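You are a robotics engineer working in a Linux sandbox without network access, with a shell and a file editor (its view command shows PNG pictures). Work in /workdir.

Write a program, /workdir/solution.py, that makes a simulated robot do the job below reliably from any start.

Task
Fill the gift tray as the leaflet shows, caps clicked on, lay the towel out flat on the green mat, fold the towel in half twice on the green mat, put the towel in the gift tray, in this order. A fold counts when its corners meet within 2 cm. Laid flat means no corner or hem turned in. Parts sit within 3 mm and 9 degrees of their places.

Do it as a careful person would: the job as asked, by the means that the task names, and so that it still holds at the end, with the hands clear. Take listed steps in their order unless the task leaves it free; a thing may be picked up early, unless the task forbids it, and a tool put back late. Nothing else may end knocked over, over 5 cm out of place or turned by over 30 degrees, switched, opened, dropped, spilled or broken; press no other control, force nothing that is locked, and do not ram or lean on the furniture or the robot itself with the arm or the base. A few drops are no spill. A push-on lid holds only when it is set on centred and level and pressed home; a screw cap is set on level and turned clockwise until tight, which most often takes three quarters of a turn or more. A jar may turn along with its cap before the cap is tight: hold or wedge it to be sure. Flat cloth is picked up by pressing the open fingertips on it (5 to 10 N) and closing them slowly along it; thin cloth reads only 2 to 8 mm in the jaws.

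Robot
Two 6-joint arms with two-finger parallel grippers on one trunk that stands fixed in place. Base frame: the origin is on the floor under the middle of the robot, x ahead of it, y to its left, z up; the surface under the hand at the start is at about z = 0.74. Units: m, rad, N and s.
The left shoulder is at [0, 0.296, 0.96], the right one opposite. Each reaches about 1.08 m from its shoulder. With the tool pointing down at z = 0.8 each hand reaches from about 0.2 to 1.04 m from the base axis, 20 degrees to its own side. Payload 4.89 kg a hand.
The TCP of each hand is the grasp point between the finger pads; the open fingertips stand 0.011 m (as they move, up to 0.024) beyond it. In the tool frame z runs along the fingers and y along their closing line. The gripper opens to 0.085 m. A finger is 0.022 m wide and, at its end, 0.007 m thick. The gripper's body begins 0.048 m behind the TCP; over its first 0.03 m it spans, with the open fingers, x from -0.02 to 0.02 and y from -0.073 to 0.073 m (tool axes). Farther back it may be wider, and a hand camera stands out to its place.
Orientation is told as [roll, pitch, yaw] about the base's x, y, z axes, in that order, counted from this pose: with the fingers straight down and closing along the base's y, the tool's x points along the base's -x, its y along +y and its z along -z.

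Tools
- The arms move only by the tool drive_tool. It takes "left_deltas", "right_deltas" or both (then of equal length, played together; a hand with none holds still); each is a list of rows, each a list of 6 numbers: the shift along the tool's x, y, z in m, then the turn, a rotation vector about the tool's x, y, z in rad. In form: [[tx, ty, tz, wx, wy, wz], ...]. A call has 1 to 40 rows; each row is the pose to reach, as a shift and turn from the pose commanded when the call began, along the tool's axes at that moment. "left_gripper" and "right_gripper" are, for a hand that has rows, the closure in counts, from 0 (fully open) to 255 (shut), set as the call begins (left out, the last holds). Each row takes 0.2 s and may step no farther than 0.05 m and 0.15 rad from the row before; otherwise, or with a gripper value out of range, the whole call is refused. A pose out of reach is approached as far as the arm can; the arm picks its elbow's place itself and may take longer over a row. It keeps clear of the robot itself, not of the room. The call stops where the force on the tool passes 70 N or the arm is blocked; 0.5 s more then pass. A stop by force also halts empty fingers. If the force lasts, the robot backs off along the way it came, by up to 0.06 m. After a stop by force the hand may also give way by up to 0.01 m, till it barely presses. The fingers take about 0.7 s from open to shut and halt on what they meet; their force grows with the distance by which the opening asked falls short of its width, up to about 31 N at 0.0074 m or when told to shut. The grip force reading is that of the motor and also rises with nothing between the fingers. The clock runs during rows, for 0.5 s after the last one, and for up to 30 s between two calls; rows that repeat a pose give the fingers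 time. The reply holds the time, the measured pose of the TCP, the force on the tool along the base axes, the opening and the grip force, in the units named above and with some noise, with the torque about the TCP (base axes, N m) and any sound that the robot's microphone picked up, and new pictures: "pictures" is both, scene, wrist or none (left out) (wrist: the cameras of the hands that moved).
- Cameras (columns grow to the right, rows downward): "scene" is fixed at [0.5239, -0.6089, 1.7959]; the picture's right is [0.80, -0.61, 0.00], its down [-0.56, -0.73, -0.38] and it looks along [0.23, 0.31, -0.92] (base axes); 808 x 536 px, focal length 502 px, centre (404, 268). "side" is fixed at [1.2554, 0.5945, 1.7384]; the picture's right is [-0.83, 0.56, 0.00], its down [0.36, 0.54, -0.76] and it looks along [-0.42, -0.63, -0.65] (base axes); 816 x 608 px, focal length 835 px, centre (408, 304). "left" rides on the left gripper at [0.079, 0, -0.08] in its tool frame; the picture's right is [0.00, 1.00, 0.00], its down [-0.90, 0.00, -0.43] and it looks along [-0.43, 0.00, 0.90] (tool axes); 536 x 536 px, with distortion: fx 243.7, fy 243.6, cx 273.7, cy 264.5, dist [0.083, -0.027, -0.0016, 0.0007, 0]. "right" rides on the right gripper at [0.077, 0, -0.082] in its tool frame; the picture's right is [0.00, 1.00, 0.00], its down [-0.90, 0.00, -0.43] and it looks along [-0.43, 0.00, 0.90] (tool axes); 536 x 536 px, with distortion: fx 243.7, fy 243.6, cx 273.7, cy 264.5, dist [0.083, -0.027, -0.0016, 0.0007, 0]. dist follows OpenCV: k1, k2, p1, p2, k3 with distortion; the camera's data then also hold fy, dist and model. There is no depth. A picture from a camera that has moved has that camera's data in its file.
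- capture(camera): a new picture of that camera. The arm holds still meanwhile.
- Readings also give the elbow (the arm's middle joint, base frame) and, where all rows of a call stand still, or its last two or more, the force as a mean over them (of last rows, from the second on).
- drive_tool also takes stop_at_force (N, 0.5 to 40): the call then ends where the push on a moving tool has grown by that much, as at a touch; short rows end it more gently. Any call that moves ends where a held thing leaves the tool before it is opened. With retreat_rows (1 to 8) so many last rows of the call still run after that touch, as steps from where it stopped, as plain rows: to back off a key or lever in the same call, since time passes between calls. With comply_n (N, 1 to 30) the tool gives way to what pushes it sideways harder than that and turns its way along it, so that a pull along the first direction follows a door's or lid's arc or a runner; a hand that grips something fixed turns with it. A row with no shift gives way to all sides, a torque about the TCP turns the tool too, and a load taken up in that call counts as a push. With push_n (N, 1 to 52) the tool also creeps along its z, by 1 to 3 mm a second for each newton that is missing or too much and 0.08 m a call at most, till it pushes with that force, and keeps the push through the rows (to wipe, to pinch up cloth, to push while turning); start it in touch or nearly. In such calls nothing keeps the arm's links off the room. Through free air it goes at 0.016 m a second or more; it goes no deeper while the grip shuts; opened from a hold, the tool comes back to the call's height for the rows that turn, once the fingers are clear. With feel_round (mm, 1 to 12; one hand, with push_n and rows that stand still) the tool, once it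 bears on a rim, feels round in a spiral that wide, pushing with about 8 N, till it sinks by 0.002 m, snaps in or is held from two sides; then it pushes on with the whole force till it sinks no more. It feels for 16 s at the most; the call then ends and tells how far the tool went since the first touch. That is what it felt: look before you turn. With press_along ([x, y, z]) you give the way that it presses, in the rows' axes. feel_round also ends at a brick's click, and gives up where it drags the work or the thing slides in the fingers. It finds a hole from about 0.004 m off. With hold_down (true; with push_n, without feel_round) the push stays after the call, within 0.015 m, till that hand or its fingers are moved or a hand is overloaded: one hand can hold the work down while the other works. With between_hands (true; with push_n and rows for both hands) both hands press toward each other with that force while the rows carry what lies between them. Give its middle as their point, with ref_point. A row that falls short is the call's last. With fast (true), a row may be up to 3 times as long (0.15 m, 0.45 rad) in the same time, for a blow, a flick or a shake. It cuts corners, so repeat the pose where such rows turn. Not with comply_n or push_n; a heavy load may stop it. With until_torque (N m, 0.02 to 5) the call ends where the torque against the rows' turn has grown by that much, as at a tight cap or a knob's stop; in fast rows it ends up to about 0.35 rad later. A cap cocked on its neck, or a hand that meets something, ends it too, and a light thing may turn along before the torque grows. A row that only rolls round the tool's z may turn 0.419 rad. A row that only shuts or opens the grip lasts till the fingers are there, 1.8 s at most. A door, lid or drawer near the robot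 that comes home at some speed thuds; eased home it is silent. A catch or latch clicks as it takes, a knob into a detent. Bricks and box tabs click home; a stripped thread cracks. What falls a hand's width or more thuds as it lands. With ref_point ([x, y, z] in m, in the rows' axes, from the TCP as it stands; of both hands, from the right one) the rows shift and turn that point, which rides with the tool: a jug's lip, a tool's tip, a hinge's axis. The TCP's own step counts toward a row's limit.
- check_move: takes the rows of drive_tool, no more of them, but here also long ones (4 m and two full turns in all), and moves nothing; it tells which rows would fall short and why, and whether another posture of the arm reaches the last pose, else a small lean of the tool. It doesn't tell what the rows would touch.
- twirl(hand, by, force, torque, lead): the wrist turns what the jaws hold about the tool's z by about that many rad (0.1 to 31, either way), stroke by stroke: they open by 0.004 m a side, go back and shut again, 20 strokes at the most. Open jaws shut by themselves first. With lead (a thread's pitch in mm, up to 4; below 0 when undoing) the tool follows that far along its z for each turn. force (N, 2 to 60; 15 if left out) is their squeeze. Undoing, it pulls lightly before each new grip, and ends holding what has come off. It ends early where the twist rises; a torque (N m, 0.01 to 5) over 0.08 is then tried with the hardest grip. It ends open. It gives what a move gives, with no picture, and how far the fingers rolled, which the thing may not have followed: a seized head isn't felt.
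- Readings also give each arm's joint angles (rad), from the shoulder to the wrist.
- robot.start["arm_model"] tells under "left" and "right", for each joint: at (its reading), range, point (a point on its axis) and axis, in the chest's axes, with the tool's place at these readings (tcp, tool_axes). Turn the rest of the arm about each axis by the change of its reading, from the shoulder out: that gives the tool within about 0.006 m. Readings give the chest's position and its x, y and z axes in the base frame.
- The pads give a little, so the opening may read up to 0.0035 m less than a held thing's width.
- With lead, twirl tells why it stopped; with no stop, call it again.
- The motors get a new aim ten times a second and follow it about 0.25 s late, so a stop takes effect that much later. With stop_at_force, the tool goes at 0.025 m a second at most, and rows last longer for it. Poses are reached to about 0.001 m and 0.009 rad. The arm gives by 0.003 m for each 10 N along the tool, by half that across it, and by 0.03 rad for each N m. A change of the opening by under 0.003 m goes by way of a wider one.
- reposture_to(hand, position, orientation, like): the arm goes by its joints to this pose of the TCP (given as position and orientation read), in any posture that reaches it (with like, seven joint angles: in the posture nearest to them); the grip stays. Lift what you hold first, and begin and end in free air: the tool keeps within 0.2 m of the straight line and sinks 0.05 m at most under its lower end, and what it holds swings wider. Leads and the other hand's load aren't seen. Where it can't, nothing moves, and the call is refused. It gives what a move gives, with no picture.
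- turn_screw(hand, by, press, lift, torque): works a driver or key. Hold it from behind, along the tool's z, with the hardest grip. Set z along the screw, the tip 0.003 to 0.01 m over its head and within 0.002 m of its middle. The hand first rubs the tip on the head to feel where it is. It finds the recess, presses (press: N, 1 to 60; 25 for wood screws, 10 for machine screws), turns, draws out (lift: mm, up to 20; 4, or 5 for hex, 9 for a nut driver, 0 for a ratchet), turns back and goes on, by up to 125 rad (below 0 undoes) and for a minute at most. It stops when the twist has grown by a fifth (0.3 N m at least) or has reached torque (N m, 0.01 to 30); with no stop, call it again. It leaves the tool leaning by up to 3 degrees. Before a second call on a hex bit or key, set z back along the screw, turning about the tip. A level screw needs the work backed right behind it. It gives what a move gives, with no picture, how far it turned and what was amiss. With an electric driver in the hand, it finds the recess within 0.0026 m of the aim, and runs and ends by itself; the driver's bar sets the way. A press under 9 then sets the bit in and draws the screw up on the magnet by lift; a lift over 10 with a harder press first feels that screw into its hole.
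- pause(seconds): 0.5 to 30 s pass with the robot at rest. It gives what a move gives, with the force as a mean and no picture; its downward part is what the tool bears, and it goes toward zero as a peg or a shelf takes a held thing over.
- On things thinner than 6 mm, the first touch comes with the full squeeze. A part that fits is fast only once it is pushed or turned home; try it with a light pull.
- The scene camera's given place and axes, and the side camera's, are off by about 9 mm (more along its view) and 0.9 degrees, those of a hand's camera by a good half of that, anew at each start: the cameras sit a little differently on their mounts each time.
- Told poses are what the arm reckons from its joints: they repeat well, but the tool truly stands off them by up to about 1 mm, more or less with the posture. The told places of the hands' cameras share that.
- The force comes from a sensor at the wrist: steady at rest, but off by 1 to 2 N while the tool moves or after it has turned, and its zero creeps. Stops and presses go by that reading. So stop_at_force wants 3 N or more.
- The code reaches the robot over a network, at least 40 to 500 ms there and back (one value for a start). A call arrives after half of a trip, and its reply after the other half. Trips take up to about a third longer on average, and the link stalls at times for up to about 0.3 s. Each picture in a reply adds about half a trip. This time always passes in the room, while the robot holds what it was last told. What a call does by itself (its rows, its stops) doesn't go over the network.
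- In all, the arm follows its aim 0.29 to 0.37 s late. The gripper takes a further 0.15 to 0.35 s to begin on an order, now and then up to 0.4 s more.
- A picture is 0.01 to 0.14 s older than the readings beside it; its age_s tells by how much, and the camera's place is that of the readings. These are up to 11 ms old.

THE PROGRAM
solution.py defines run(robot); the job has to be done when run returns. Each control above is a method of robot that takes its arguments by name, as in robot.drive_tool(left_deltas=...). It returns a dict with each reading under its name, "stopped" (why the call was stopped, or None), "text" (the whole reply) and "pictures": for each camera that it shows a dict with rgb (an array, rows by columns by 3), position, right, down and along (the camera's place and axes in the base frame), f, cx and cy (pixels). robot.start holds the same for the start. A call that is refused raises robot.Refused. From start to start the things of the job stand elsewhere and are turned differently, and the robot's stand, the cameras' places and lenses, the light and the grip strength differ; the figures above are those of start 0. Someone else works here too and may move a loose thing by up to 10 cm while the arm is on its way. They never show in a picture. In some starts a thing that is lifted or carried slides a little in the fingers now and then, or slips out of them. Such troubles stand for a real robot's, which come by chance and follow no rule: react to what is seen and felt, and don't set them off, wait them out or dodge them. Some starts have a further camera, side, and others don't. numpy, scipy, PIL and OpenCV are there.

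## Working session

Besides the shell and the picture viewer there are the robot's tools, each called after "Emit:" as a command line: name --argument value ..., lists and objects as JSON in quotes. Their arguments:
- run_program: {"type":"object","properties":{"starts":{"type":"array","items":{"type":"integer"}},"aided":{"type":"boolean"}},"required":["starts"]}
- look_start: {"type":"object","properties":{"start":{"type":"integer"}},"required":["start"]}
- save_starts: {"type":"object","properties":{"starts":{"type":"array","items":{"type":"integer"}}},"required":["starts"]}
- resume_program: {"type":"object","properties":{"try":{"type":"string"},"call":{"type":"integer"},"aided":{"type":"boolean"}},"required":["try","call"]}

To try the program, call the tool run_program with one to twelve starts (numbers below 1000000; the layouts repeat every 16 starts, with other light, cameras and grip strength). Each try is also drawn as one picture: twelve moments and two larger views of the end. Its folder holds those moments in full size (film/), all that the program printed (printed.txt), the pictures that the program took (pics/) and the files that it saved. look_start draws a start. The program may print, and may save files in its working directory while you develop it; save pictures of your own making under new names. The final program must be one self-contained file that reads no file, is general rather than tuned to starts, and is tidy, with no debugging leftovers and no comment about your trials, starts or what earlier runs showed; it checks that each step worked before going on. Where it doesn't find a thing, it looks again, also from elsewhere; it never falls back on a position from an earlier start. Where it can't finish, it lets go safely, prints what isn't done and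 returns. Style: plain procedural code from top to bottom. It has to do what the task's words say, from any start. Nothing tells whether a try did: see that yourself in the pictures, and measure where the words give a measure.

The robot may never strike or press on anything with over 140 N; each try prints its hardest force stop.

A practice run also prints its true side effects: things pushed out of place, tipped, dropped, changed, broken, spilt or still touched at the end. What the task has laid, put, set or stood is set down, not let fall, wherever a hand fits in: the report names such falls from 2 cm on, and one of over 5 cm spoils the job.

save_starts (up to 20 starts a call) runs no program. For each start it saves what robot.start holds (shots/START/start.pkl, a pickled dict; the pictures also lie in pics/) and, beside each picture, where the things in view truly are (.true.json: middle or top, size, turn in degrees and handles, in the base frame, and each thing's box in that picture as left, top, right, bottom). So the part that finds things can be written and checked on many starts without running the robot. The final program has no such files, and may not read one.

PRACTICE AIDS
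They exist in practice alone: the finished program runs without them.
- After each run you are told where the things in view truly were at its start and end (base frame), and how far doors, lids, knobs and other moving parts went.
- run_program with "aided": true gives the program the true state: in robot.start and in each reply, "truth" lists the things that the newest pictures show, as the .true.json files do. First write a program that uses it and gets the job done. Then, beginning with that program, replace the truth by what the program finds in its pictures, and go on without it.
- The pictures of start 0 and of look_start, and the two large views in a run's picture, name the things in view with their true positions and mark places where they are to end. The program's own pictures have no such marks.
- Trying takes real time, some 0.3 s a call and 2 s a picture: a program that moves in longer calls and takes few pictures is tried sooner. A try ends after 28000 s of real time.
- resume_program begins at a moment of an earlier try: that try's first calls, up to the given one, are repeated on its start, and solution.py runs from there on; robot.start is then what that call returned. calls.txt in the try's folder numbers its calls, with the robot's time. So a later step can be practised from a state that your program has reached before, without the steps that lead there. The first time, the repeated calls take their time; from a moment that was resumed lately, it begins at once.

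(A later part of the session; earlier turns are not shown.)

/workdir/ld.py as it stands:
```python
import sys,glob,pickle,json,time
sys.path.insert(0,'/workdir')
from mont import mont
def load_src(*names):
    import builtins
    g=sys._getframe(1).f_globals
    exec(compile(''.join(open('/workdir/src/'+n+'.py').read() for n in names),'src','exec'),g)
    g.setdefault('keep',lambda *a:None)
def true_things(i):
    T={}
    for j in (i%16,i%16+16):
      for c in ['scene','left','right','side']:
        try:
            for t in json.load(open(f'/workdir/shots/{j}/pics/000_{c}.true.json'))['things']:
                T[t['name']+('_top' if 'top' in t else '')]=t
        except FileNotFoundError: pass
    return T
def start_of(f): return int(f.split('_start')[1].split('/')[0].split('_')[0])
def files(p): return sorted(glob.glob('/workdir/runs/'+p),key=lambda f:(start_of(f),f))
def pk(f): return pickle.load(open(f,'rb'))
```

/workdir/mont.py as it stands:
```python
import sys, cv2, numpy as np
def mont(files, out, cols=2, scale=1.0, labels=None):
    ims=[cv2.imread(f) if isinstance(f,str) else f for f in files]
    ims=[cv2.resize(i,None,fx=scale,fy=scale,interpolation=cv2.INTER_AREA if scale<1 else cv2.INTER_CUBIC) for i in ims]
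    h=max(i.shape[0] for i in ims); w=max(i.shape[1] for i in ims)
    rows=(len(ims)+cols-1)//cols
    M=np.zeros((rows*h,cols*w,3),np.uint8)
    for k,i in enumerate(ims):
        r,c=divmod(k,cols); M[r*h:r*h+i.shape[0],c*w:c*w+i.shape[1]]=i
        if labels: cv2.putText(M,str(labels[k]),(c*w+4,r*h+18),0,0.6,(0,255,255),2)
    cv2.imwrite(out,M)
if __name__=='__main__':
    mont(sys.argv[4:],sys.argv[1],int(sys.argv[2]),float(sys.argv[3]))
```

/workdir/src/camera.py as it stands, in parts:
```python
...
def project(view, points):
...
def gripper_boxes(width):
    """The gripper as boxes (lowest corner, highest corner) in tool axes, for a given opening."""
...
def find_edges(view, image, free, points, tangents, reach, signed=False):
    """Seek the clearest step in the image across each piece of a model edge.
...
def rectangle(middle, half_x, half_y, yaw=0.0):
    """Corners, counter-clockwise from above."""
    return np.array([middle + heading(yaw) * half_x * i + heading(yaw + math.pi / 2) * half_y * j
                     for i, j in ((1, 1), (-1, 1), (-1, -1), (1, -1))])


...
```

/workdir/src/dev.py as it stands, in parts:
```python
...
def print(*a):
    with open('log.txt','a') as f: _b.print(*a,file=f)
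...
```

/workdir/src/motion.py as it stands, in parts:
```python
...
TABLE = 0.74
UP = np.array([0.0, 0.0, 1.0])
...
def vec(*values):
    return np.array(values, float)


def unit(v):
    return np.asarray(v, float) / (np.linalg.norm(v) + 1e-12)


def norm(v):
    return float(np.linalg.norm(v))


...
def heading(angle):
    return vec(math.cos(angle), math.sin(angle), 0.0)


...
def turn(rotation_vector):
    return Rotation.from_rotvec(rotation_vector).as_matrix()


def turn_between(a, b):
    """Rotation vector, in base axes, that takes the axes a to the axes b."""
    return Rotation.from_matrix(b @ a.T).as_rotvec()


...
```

```bash
cd /workdir
cat >> ld.py <<'EOF'
def data(tag): return files('01[678]_start*/k*_'+tag+'.pkl')
EOF
cat > t2.py <<'EOF'
from ld import *
load_src('motion','camera')
def rect(v,c,ex,ey,hx,hy,cell):
    a,b=np.meshgrid(np.arange(-hx,hx,cell),np.arange(hy,-hy,-cell))
    P=c+a[...,None]*ex+b[...,None]*ey
    return cv2.remap(v['rgb'],*[project(v,P)[...,k].astype(np.float32) for k in (0,1)],cv2.INTER_CUBIC)[...,::-1].copy()
def grid(im,hx,hy,cell,step=0.01):
    im=np.clip(im.astype(float)*min(2.5,220/np.percentile(im,99)),0,255).astype(np.uint8)
    for x in np.arange(-0.2,0.2,step):
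        for y in np.arange(-0.2,0.2,step):
            if abs(x)<hx and abs(y)<hy: cv2.circle(im,(int(round((x+hx)/cell)),int(round((hy-y)/cell))),1 if abs(x)>1e-6 and abs(y)>1e-6 else 2,(0,255,0),-1)
    return im
if __name__=='__main__':
  ims=[]
  for f in data('insert'):
    if start_of(f) not in (2,4,7): continue
    vs,T=pk(f); t=T['cork insert']; yaw=math.radians(t['yaw'])
    for v in vs:
        ims.append(grid(rect(v,np.array(t['centre'])+UP*0.016,heading(yaw),heading(yaw+math.pi/2),0.1,0.04,0.0003),0.1,0.04,0.0003))
  mont(ims,'v/a.png',3,1.0)
  ims=[]
  for tag,name in (('tin','balm tin'),('bottle','mist bottle')):
   for f in data(tag):
    if start_of(f) not in (4,5,30): continue
    vs,T=pk(f); t=T[name]; c=np.array(t['centre'])
    for v in vs:
        d=unit(c-v['place']); ex=unit(np.cross(d,UP)); ey=np.cross(ex,d)
        print(tag,round(math.degrees(math.acos(-d[2]))),end='; ')
        ims.append(grid(rect(v,c,ex,ey,0.03,0.045,0.0002),0.03,0.045,0.0002))
  mont(ims,'v/b.png',6,1.0)
EOF
python t2.py
```

```text
tin 40; tin 40; tin 17; tin 16; tin 42; tin 44; bottle 36; bottle 36; bottle 17; bottle 16; bottle 18; bottle 18; 
```

View /workdir/v/a.png

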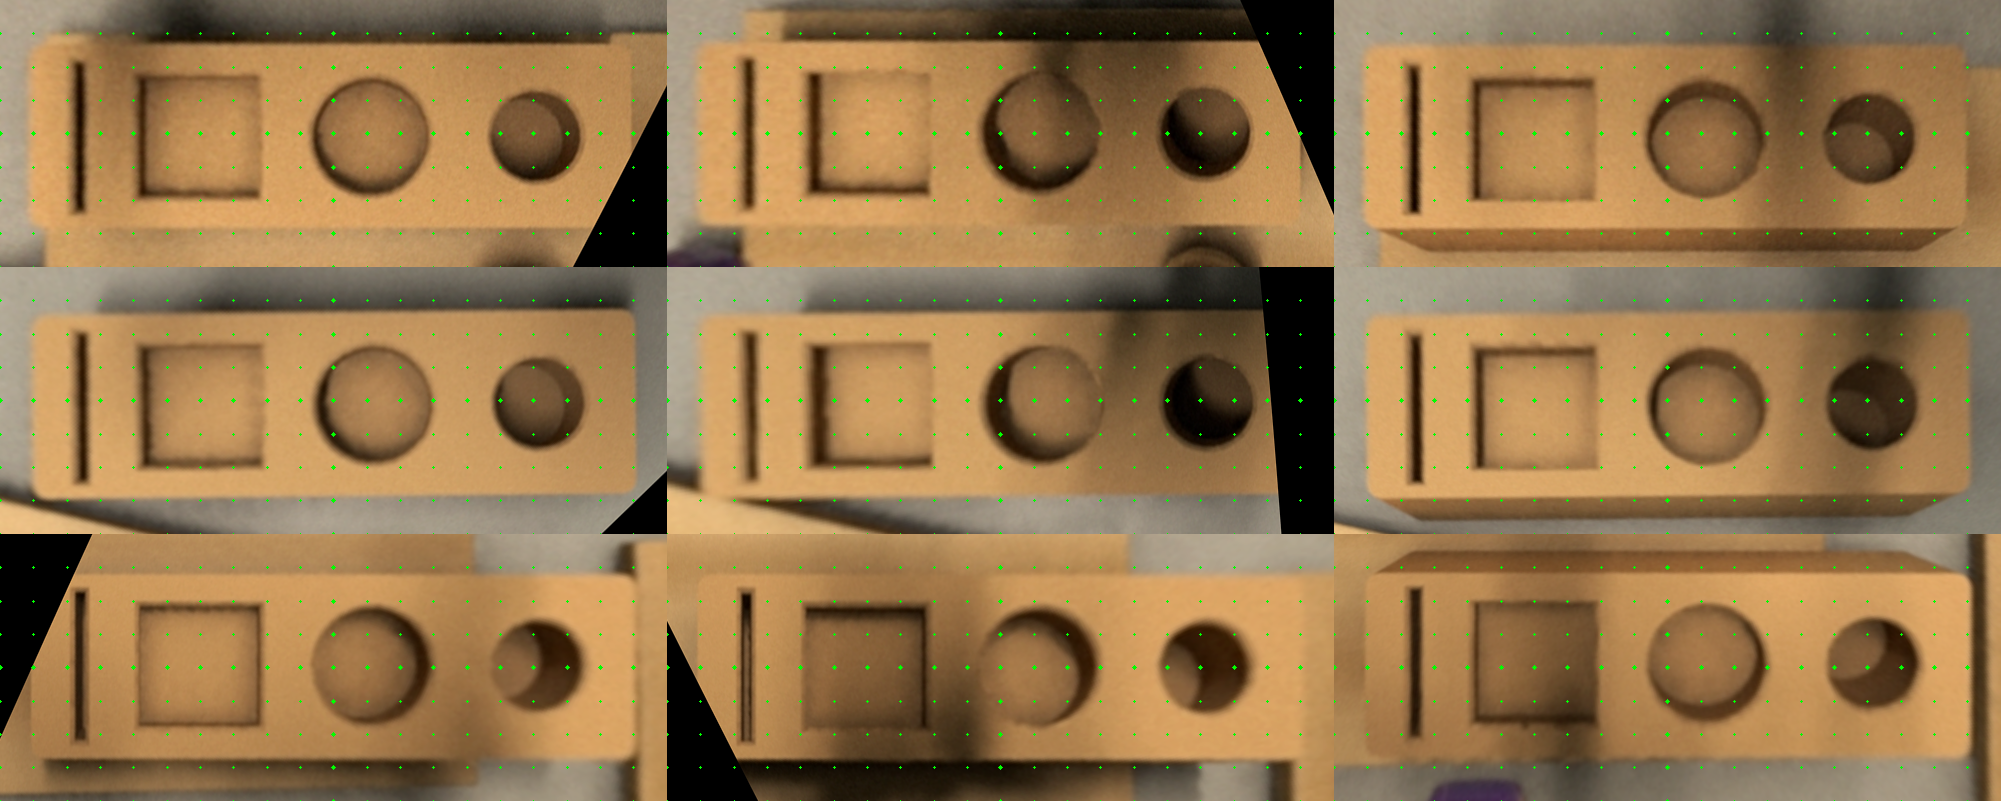

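View /workdir/v/b.png

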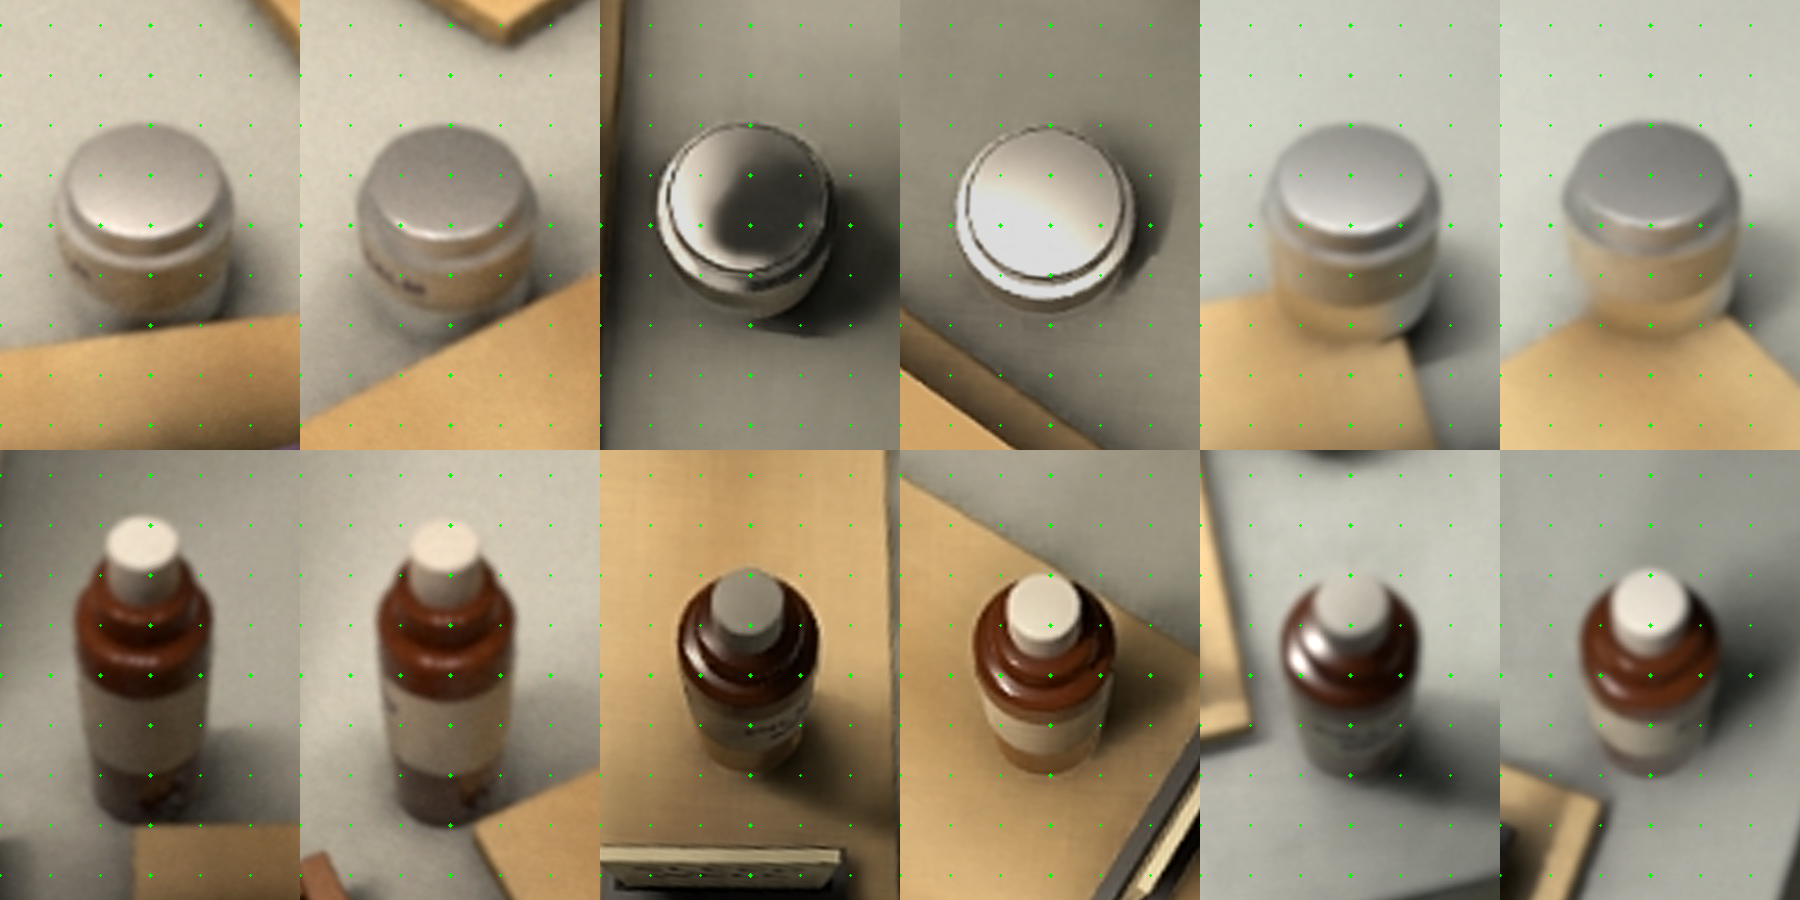

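```bash
cd /workdir && cat > t3.py <<'EOF'
from t2 import *
ims=[]
for tag,name,ss in (('case','gift case',(2,4,7)),('card','gift card',(5,27)),('cap','mist cap',(4,25,31,27,5)),('lid','balm lid',(5,))):
   for f in data(tag):
    if start_of(f) not in ss: continue
    vs,T=pk(f); t=T[name]; c=np.array(t['centre'])
    for v in vs:
        d=unit(c-v['place']); ex=unit(np.cross(d,UP)); ey=np.cross(ex,d)
        print(tag,round(math.degrees(math.acos(-d[2]))),end='; ')
        ims.append(grid(rect(v,c,ex,ey,0.033,0.033,0.00025),0.033,0.033,0.00025))
mont(ims,'v/b.png',6,1.0)
EOF
python t3.py
```

```text
case 30; case 23; case 26; case 28; case 22; case 23; case 7; case 22; case 21; card 5; card 22; card 22; card 5; card 22; card 22; cap 5; cap 22; cap 22; cap 5; cap 22; cap 22; cap 4; cap 22; cap 21; cap 60; cap 40; cap 42; cap 6; cap 23; cap 23; lid 16; lid 17; 
```

View /workdir/v/b.png

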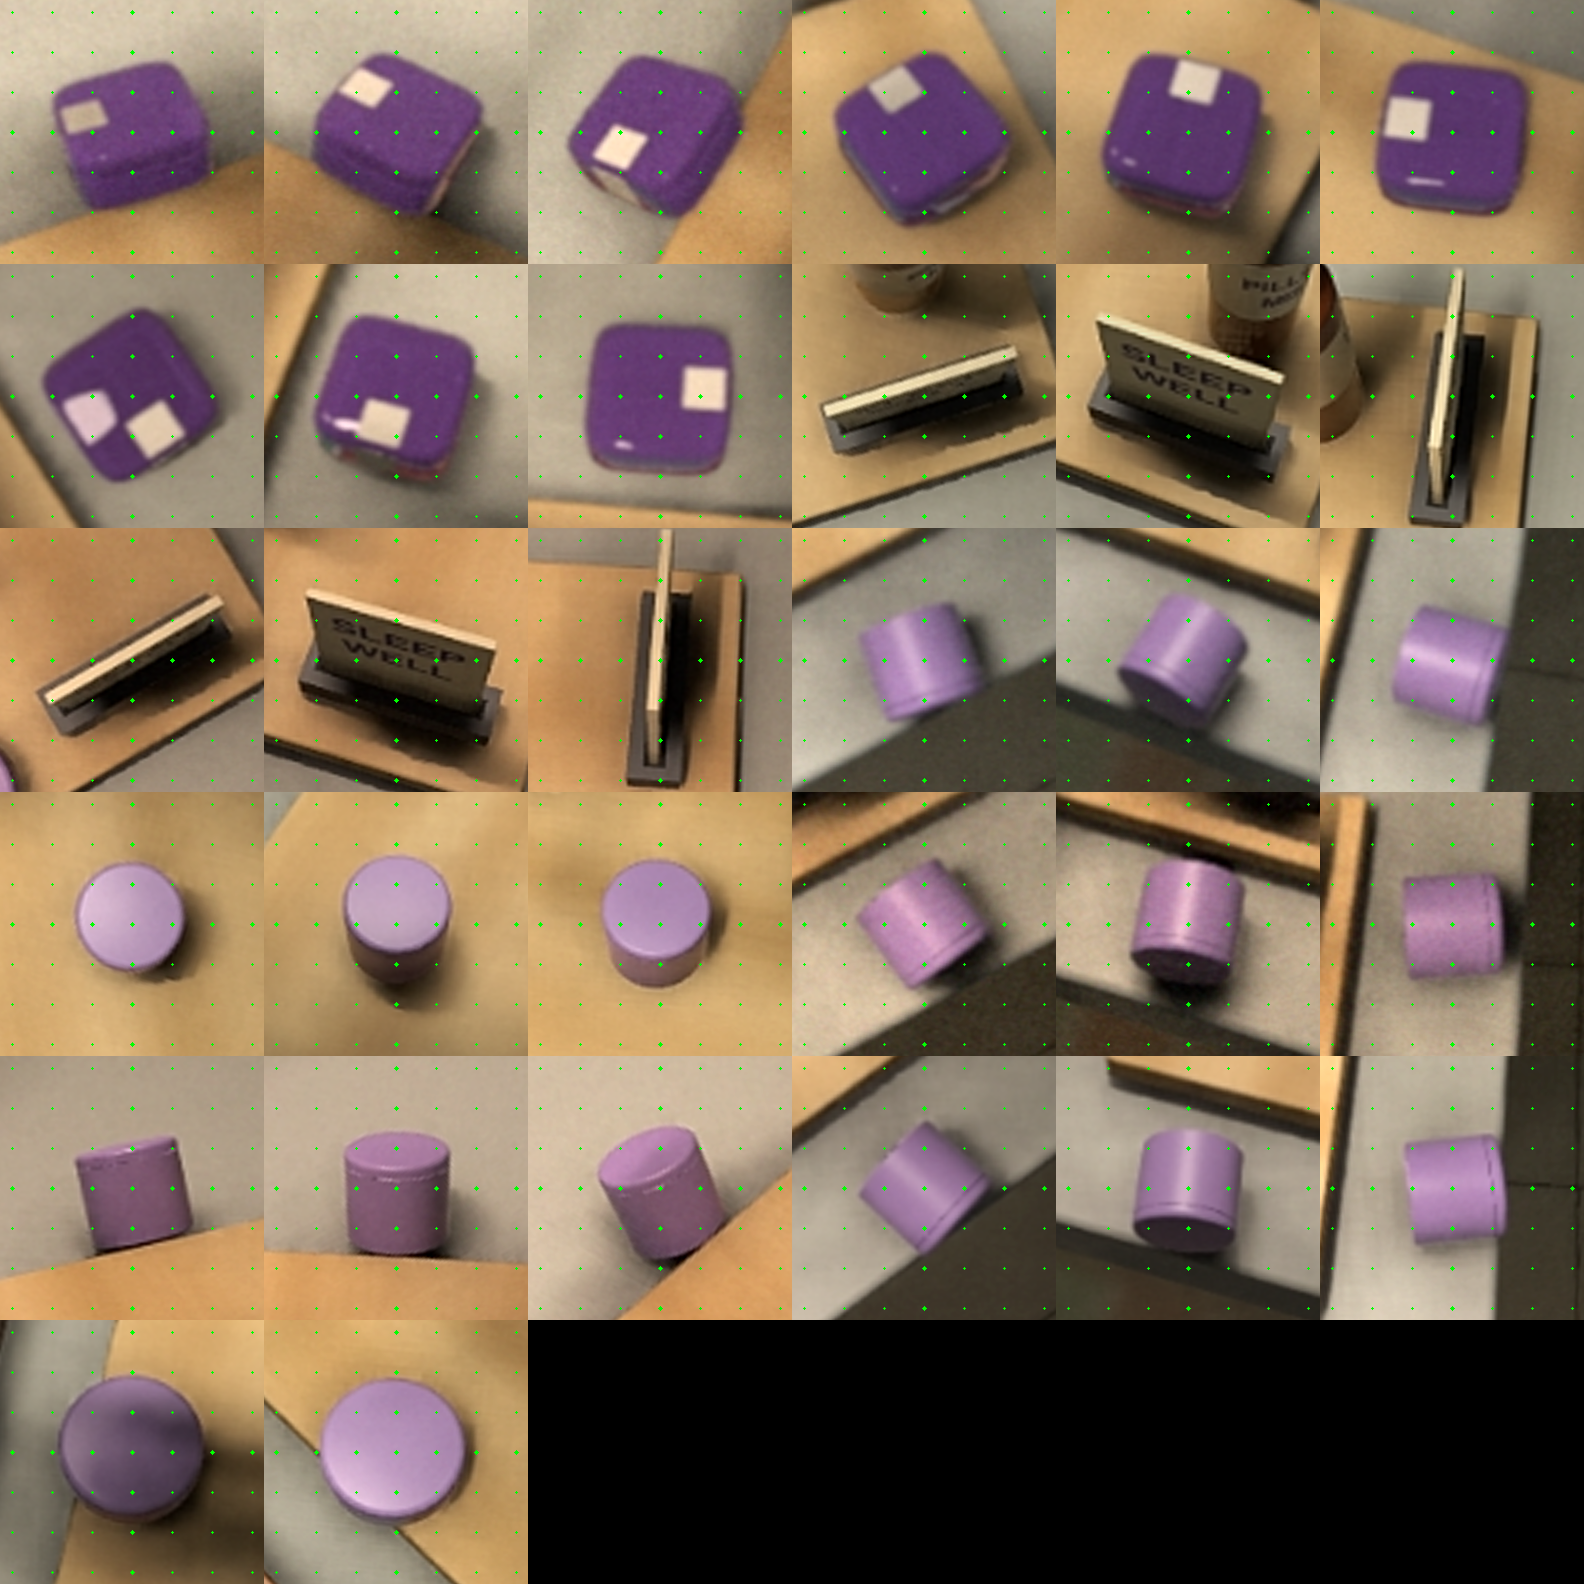

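```bash
cd /workdir && cat > t3.py <<'EOF'
from t2 import *
ims=[]
for f in data('survey'):
    vs,mat,mount,T,sc=pk(f)
    l=T.get('gift leaflet'); tr=T['gift tray']
    if l: print(start_of(f),(np.array(l['centre'])-tr['centre']).round(3),l['yaw'],l['size'],l['tilt'],l['foot_top_z'])
    if start_of(f) in (5,4):
        c=np.array(tr['centre']); c[2]=0.764
        for v in vs[:1]+vs[7:8]:
            ims.append(grid(rect(v,c+vec(0.14,0,0),vec(0,-1,0),vec(1,0,0),0.14,0.09,0.0004),0.14,0.09,0.0004))
mont(ims,'v/b.png',2,1.0)
EOF
python t3.py
```

```text
0 [0.294 0.142 0.121] -90.0 [0.42, 0.193, 0.265] 0 [0.74, 1.005]
1 [0.285 0.125 0.121] -90.0 [0.42, 0.193, 0.265] 0 [0.74, 1.005]
2 [0.302 0.098 0.121] -88.0 [0.42, 0.193, 0.265] 0 [0.74, 1.005]
3 [0.304 0.069 0.121] -92.0 [0.42, 0.193, 0.265] 0 [0.74, 1.005]
4 [0.301 0.118 0.121] -93.0 [0.42, 0.193, 0.265] 0 [0.74, 1.005]
5 [0.292 0.064 0.121] -88.0 [0.42, 0.193, 0.265] 0 [0.74, 1.005]
6 [0.301 0.173 0.121] -91.0 [0.42, 0.193, 0.265] 0 [0.74, 1.005]
7 [0.294 0.076 0.121] -88.0 [0.42, 0.193, 0.265] 0 [0.74, 1.005]
24 [0.286 0.123 0.121] -89.0 [0.42, 0.193, 0.265] 0 [0.74, 1.005]
25 [0.297 0.146 0.121] -90.0 [0.42, 0.193, 0.265] 0 [0.74, 1.005]
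26 [0.299 0.087 0.121] -92.0 [0.42, 0.193, 0.265] 0 [0.74, 1.005]
27 [0.3   0.113 0.121] -93.0 [0.42, 0.193, 0.265] 0 [0.74, 1.005]
28 [0.299 0.14  0.121] -89.0 [0.42, 0.193, 0.265] 0 [0.74, 1.005]
29 [0.297 0.184 0.121] -91.0 [0.42, 0.193, 0.265] 0 [0.74, 1.005]
30 [0.3   0.109 0.121] -88.0 [0.42, 0.193, 0.265] 0 [0.74, 1.005]
31 [0.285 0.125 0.121] -90.0 [0.42, 0.193, 0.265] 0 [0.74, 1.005]
```

View /workdir/v/b.png

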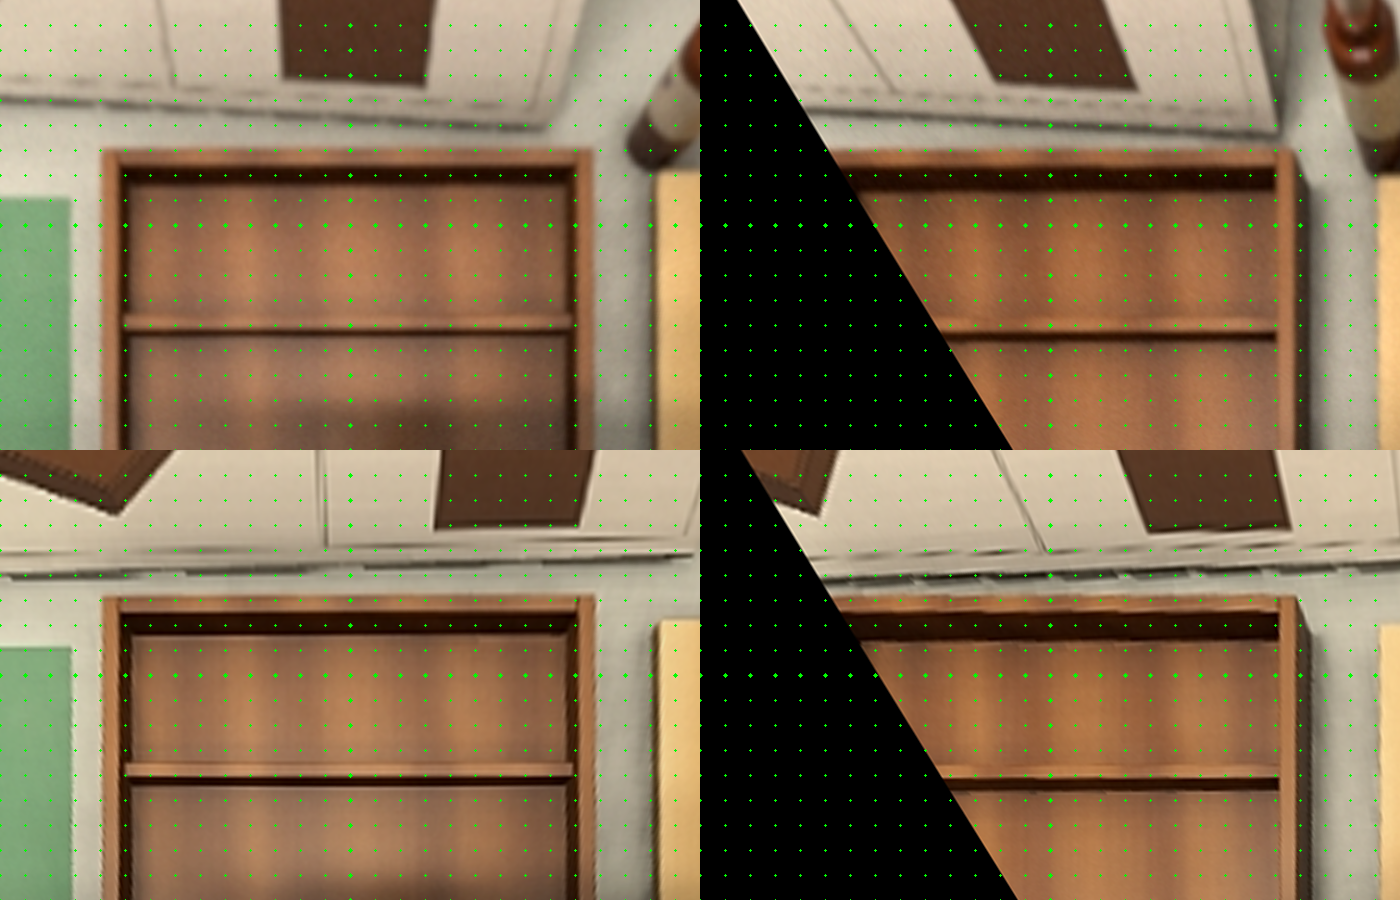

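```bash
cd /workdir && cat > src/shapes.py <<'EOF'


# ---------------------------------------------------------------- shapes; a pose is a pair (point, axes)

def placed(pose, points):
    return np.asarray(points, float) @ pose[1].T + pose[0]


def relative(pose, points):
    return (np.asarray(points, float) - pose[0]) @ pose[1]


def compose(first, second):
    return placed(first, second[0]), first[1] @ second[1]


def inverse(pose):
    return -pose[1].T @ pose[0], pose[1].T


def upright(point, yaw=0.0):
    return np.array(point, float), turn(UP * yaw)


def tilt_of(pose):
    return math.acos(np.clip(pose[1][2, 2], -1, 1))


def ring(length, width, z, corner=0.0, x=0.0, y=0.0):
    """A level rectangle with rounded corners, counter-clockwise from above."""
    centres = rectangle(vec(x, y, z), length / 2 - corner, width / 2 - corner)
    arc = np.linspace(0, math.pi / 2, 2 + int(corner * 600)) if corner else [0.0]
    return np.array([centre + corner * heading(k * math.pi / 2 + a) for k, centre in enumerate(centres) for a in arc])


def circle(diameter, z, x=0.0):
    return ring(diameter, diameter, z, diameter / 2, x)


def convex(points):
    """A convex solid as its corners and its face planes."""
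    hull = spatial.ConvexHull(points)
    return np.asarray(points)[hull.vertices], np.unique(hull.equations.round(5), axis=0)


def block(length, width, low, high, corner=0.0, bevel=0.0, x=0.0, y=0.0):
    levels = ((low, bevel), (low + bevel, 0.0), (high - bevel, 0.0), (high, bevel))
    return convex(np.vstack([ring(length - 2 * cut, width - 2 * cut, z, max(corner - cut, 0.0), x, y) for z, cut in levels]))


def drum(diameter, low, high, bevel):
    return block(diameter, diameter, low, high, diameter / 2, bevel)


def box(low, high):
    corners = np.stack(np.meshgrid(*zip(low, high)), axis=-1).reshape(-1, 3)
    return corners, np.vstack([np.column_stack([np.eye(3), -high]), np.column_stack([-np.eye(3), low])])


# Each thing has its origin under its middle. Marks are the lines that show on it from above.
TRAY_FLOOR = 0.006
BOARD_TOP = 0.011
POCKETS = {"card": -0.0763, "case": -0.04, "tin": 0.0115, "bottle": 0.0605}
SHAPES = {
    "tray": {"height": 0.024, "marks": [ring(0.345, 0.198, 0.024), ring(0.331, 0.184, 0.024)],
             "solids": [block(0.345, 0.198, 0.0, TRAY_FLOOR), block(0.006, 0.198, 0.0, 0.016, x=0.104)]
             + [block(0.345, 0.007, 0.0, 0.024, y=side * 0.0955) for side in (1, -1)]
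             + [block(0.007, 0.198, 0.0, 0.024, x=side * 0.169) for side in (1, -1)]},
    "board": {"height": BOARD_TOP, "marks": [ring(0.34, 0.15, BOARD_TOP)], "solids": [block(0.34, 0.15, 0.0, BOARD_TOP)]},
    "insert": {"height": 0.032, "solids": [block(0.181, 0.055, 0.0, 0.032)],
               "marks": [ring(0.181, 0.055, 0.032, 0.003), ring(0.004, 0.045, 0.032, x=POCKETS["card"]),
                         ring(0.0365, 0.0365, 0.032, x=POCKETS["case"]), circle(0.035, 0.032, POCKETS["tin"]),
                         circle(0.027, 0.032, POCKETS["bottle"])]},
    "tin": {"height": 0.032, "marks": [circle(0.029, 0.032)], "outlined": True,
            "solids": [drum(0.034, 0.0, 0.025, 0.001), drum(0.03, 0.02, 0.032, 0.0006)]},
    "bottle": {"height": 0.08, "marks": [circle(0.012, 0.08)], "outlined": True,
               "solids": [drum(0.026, 0.0, 0.058, 0.002), drum(0.02, 0.05, 0.067, 0.001), drum(0.012, 0.06, 0.08, 0.0003)]},
    "card": {"height": 0.052, "marks": [ring(0.003, 0.044, 0.052)], "outlined": True,
             "solids": [block(0.003, 0.044, 0.0, 0.052)]},
    "lid": {"height": 0.012, "marks": [], "outlined": True, "purple": True, "solids": [drum(0.036, 0.0, 0.012, 0.0005)]},
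    "cap": {"height": 0.023, "marks": [], "outlined": True, "purple": True, "solids": [drum(0.026, 0.0, 0.023, 0.0005)]},
    "case": {"height": 0.018, "marks": [], "outlined": True, "purple": True,
             "solids": [block(0.035, 0.035, 0.0, 0.018, 0.007, 0.0015)]},
}


def middle_of(name, pose):
    return placed(pose, UP * SHAPES[name]["height"] / 2)


def hidden(points, eye, planes, margin):
    """Which points a convex solid, grown by margin, hides from the eye."""
    outside = points @ planes[:, :3].T + planes[:, 3] - margin
    rate = (eye - points) @ planes[:, :3].T
    crossing = -outside / np.where(np.abs(rate) < 1e-9, 1e-9, rate)
    enter = np.where(rate <= -1e-9, crossing, 0.0).max(axis=1)
    leave = np.where(rate > -1e-9, crossing, 1.0).min(axis=1)
    return np.maximum(enter, 0.0) < leave


# ---------------------------------------------------------------- fitting a shape to pictures

def features(view):
    """The picture smoothed, how purple it is and where it can be trusted; kept with the view."""
    if "smooth" not in view:
        view["smooth"] = cv2.GaussianBlur(view["rgb"].astype(np.float32), (0, 0), 0.6)
        view["purple"] = cv2.GaussianBlur(view["smooth"] @ np.float32([0.55, -1.0, 0.45]), (0, 0), 0.5)
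        view["frame"] = np.pad(np.ones(np.array(view["purple"].shape) - 6, np.uint8), 3)
        view["gripper"] = [box(*corners) for corners in gripper_boxes(view["opening"])]
    return view


def visible_edges(name, pose, view, others):
    """Points and tangents, a few pixels apart, on those edges of a thing that the camera has in sight."""
    shape = SHAPES[name]
    eye = relative(pose, view["place"])
    loops = list(shape["marks"]) if eye[2] > shape["height"] else []
    for corners, _ in shape["solids"] if shape.get("outlined") else []:
        pixels = project(view, placed(pose, corners)).astype(np.float32)
        loops.append(corners[cv2.convexHull(pixels, clockwise=True, returnPoints=False)[:, 0]])
    points, tangents = [np.zeros((0, 3))], [np.zeros((0, 3))]
    for loop in loops:
        legs = np.roll(loop, -1, axis=0) - loop
        pixels = project(view, placed(pose, loop))
        length = np.r_[0, np.cumsum(np.linalg.norm(np.roll(pixels, -1, axis=0) - pixels, axis=1))]
        steps = np.arange(1.0, length[-1], max(2.5, length[-1] / 150))
        leg = np.searchsorted(length, steps) - 1
        points.append(loop[leg] + legs[leg] * ((steps - length[leg]) / np.diff(length)[leg])[:, None])
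        tangents.append(legs[leg] / np.linalg.norm(legs[leg], axis=1, keepdims=True))
    points, tangents = np.vstack(points), np.vstack(tangents) @ pose[1].T
    covered = np.zeros(len(points), bool)
    for _, planes in shape["solids"]:
        covered |= hidden(points, eye, planes, -0.0004)
    points = placed(pose, points)
    for other, solids in [(view["tool"], view["gripper"])] + [(p, SHAPES[n]["solids"]) for n, p in others.items() if n != name]:
        local, eye = relative(other, points), relative(other, view["place"])
        for _, planes in solids:
            covered |= hidden(local, eye, planes, 0.0015)
    pixels = project(view, points)
    covered |= (pixels < 3).any(axis=1) | (pixels > np.array(view["frame"].shape[::-1]) - 4).any(axis=1)
    return points[~covered], tangents[~covered]


LEVEL = vec(0.02, 0.02, 0.0003, 0.0005, 0.0005, 0.3)
FREE = vec(0.02, 0.02, 0.01, 0.2, 0.2, 0.3)


def fit_pose(name, pose, views, spread, others=None, reaches=(5, 3, 2, 2)):
    """Move a thing's pose till its edges lie on those of the pictures; returns it and the share of edges found."""
    purple = SHAPES[name].get("purple", False)
    moved, score = np.zeros(6), 0.0
    for reach in reaches:
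        centre, rows = middle_of(name, pose), [np.zeros((0, 8))]
        for view in map(features, views):
            points, tangents = visible_edges(name, pose, view, others or {})
            if len(points):
                image = view["purple" if purple else "smooth"]
                found, normals, strength = find_edges(view, image, view["frame"], points, tangents, reach, purple)
                pixels = project(view, points)
                slope = np.column_stack([np.sum((project(view, points + e * 1e-4) - pixels) * normals, axis=1) / 1e-4
                                         for e in np.eye(3)])
                strength = np.maximum(strength, 0.0) ** 2
                rows.append(np.column_stack([slope, np.cross(points - centre, slope), np.sum((found - pixels) * normals, axis=1),
                                             strength / (strength + (5.0 if purple else 14.0) ** 2)]))
        rows = np.vstack(rows)
        if len(rows) < 20:
            return pose, 0.0
        slopes, misses, trust = rows[:, :6], rows[:, 6], rows[:, 7]
        step = np.zeros(6)
        for width in reach * np.array([1.0, 0.6, 0.4, 0.3, 0.3]):
            weights = trust / (1 + ((misses - slopes @ step) / width) ** 2) ** 2 / width ** 2
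            step = np.linalg.solve((slopes.T * weights) @ slopes + np.diag(spread ** -2.0),
                                   slopes.T @ (weights * misses) - moved / spread ** 2)
        moved += step
        pose = centre + step[:3] + turn(step[3:]) @ (pose[0] - centre), turn(step[3:]) @ pose[1]
        score = float(np.sum(trust * np.exp(-(misses - slopes @ step) ** 2)) / (len(rows) + 10))
    return pose, score
EOF
cat > vis.py <<'EOF'
from ld import *
load_src('motion','camera','shapes')
LONG={'insert':'cork insert','bottle':'mist bottle','tin':'balm tin','case':'gift case','card':'gift card','cap':'mist cap','lid':'balm lid','tray':'gift tray','board':'gift board'}
def true_pose(T,n):
    t=T[LONG[n]]; c=np.array(t['centre']); yaw=math.radians(t['yaw'])+(math.pi/2 if n=='tray' else 0)
    if n=='board': c[2]=TABLE+BOARD_TOP/2
    R=turn(UP*yaw)
    if t['tilt']>80: R=turn([0,-math.pi/2,0])
    return c-R[:,2]*SHAPES[n]['height']/2,R
def overlay(n,pose,v,others={},half=None,zoom=5,size=300):
    features(v)
    pts,_=visible_edges(n,pose,v,others)
    c=project(v,middle_of(n,pose))
    allp=project(v,placed(pose,np.vstack([s[0] for s in SHAPES[n]['solids']])))
    half=half or np.abs(allp-c).max()*1.25+4
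    z=size/2/half
    M=np.array([[z,0,size/2-z*c[0]],[0,z,size/2-z*c[1]]])
    im=cv2.warpAffine(v['rgb'][...,::-1].copy(),M,(size,size),flags=cv2.INTER_CUBIC)
    im=np.clip(im*min(3,220/max(1,np.percentile(im,99))),0,255).astype(np.uint8)
    for p in project(v,pts) if len(pts) else []:
        q=M@np.r_[p,1]; cv2.circle(im,(int(round(q[0]*16)),int(round(q[1]*16))),12,(0,255,0),-1,cv2.LINE_AA,4)
    return im
EOF
cat > t3.py <<'EOF'
from vis import *
ims=[]
for n in ['insert','tin','bottle','card','lid','cap','case']:
    E=[];t0=time.time()
    for f in data(n):
        vs,T=pk(f)
        if 0<T[LONG[n]]['tilt']<80: continue
        p0=true_pose(T,n)
        oth={k:true_pose(T,k) for k in LONG if LONG[k] in T and not 0<T[LONG[k]]['tilt']<80}
        p,s=fit_pose(n,p0,vs,FREE,oth)
        E.append(np.r_[(middle_of(n,p)-middle_of(n,p0))*1000,np.degrees(turn_between(p0[1],p[1])),s])
        if start_of(f) in (5,30): ims+=[overlay(n,p,v,oth) for v in vs[-2:]]
    E=np.array(E); print(n,'mean',E.mean(0).round(2),'sd',E.std(0).round(2),'min score',E[:,6].min().round(2),round((time.time()-t0)/len(E),2))
mont(ims,'v/a.png',6,1)
EOF
python t3.py
```

```text
insert mean [-0.16  0.31 -0.95 -0.34 -0.44  0.04  0.62] sd [0.51 0.35 0.51 0.42 0.23 0.3  0.05] min score 0.54 0.11
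tin mean [ 0.75 -0.04 -2.86  0.45 -0.3   1.08  0.52] sd [1.08 0.82 2.39 2.01 2.4  3.28 0.06] min score 0.43 0.04
bottle mean [ 0.22  0.14 -1.5  -0.26  0.25  0.68  0.56] sd [0.54 0.43 0.48 0.16 0.17 5.29 0.03] min score 0.5 0.06
card mean [ 0.07  0.16 -4.09  0.45 -0.37  0.12  0.68] sd [0.84 0.44 3.11 0.4  2.05 1.78 0.1 ] min score 0.46 0.06
lid mean [ 0.56 -0.18 -2.95 -4.12 -3.01  0.57  0.69] sd [0.68 0.6  0.63 4.43 3.39 1.44 0.07] min score 0.55 0.03
cap mean [ 0.46 -0.02 -1.28 -1.59 -1.04  0.31  0.63] sd [0.62 0.5  0.49 1.29 1.31 4.58 0.08] min score 0.51 0.05
case mean [ 0.53 -0.   -3.37 -0.71 -0.27 -0.15  0.56] sd [0.47 0.56 0.79 3.55 4.25 1.41 0.1 ] min score 0.38 0.06
```

View /workdir/v/a.png

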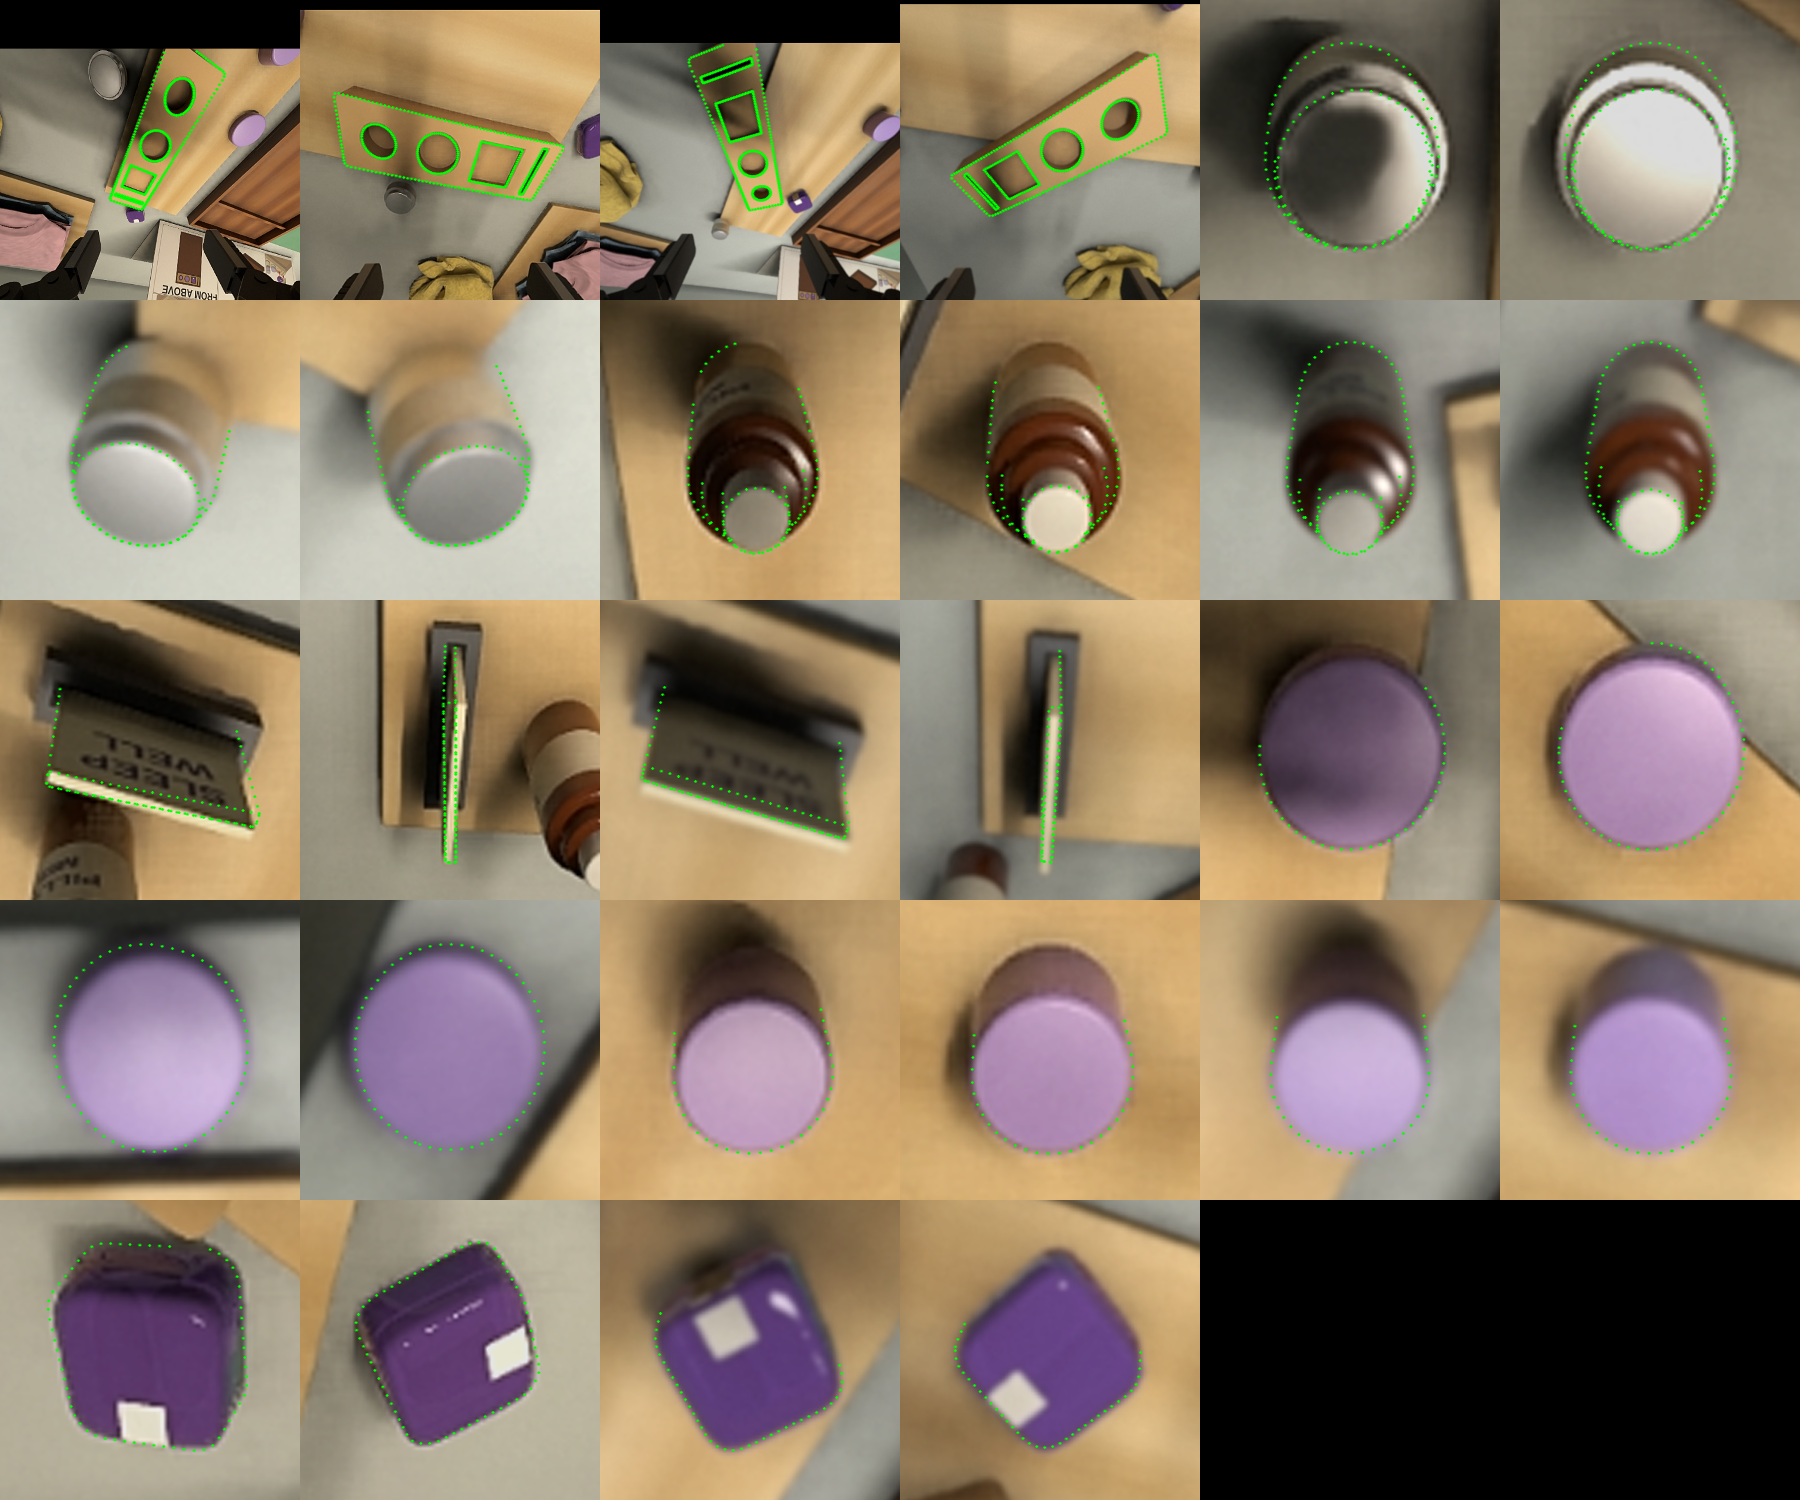

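```bash
cd /workdir && cat > t4.py <<'EOF'
from vis import *
# edge profile across the tray's far outer edge (dark/bright) and the finger silhouettes
for f in data('survey')[::2]:
    vs,mat,mount,T,sc=pk(f)
    v=vs[5]; g=v['rgb'].astype(np.float32).mean(2)
    # finger tip top edge: vertical profile, aligned at 50%
    best=[]
    for cols in (slice(172,182),slice(372,382)):
        prof=g[300:345,cols].mean(1)
        k=np.argmin(np.diff(prof)); seg=prof[max(k-5,0):k+7]
        if len(seg)==12: best.append(((seg-seg[-1])/(seg[0]-seg[-1])).round(2))
    print(start_of(f),v['rgb'].shape,v['focal'].round(1),*best[:1])
EOF
python t4.py
```

```text
0 (536, 536, 3) [243.7 243.6] [ 1.    0.99  1.    0.99  0.98  0.86  0.47  0.12  0.   -0.01 -0.02  0.  ]
2 (536, 536, 3) [243.7 243.6] [1.   1.   0.99 0.98 0.97 0.86 0.57 0.33 0.17 0.1  0.05 0.  ]
4 (536, 536, 3) [243.7 243.6] [1.   0.99 0.97 0.96 0.93 0.8  0.53 0.27 0.15 0.07 0.04 0.  ]
6 (536, 536, 3) [243.7 243.6] [ 1.    0.98  0.97  0.95  1.    1.01  0.39  0.03  0.    0.   -0.    0.  ]
24 (536, 536, 3) [243.7 243.6] [1.   0.99 0.99 1.   1.   1.07 0.52 0.07 0.06 0.04 0.01 0.  ]
26 (536, 536, 3) [243.7 243.6] [1.   1.01 0.98 0.97 0.95 0.78 0.34 0.08 0.05 0.01 0.02 0.  ]
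28 (536, 536, 3) [243.7 243.6] [1.   0.93 0.85 0.81 0.73 0.64 0.5  0.37 0.25 0.15 0.06 0.  ]
30 (536, 536, 3) [243.7 243.6] [1.   0.98 0.97 0.96 0.87 0.66 0.44 0.3  0.22 0.15 0.08 0.  ]
```

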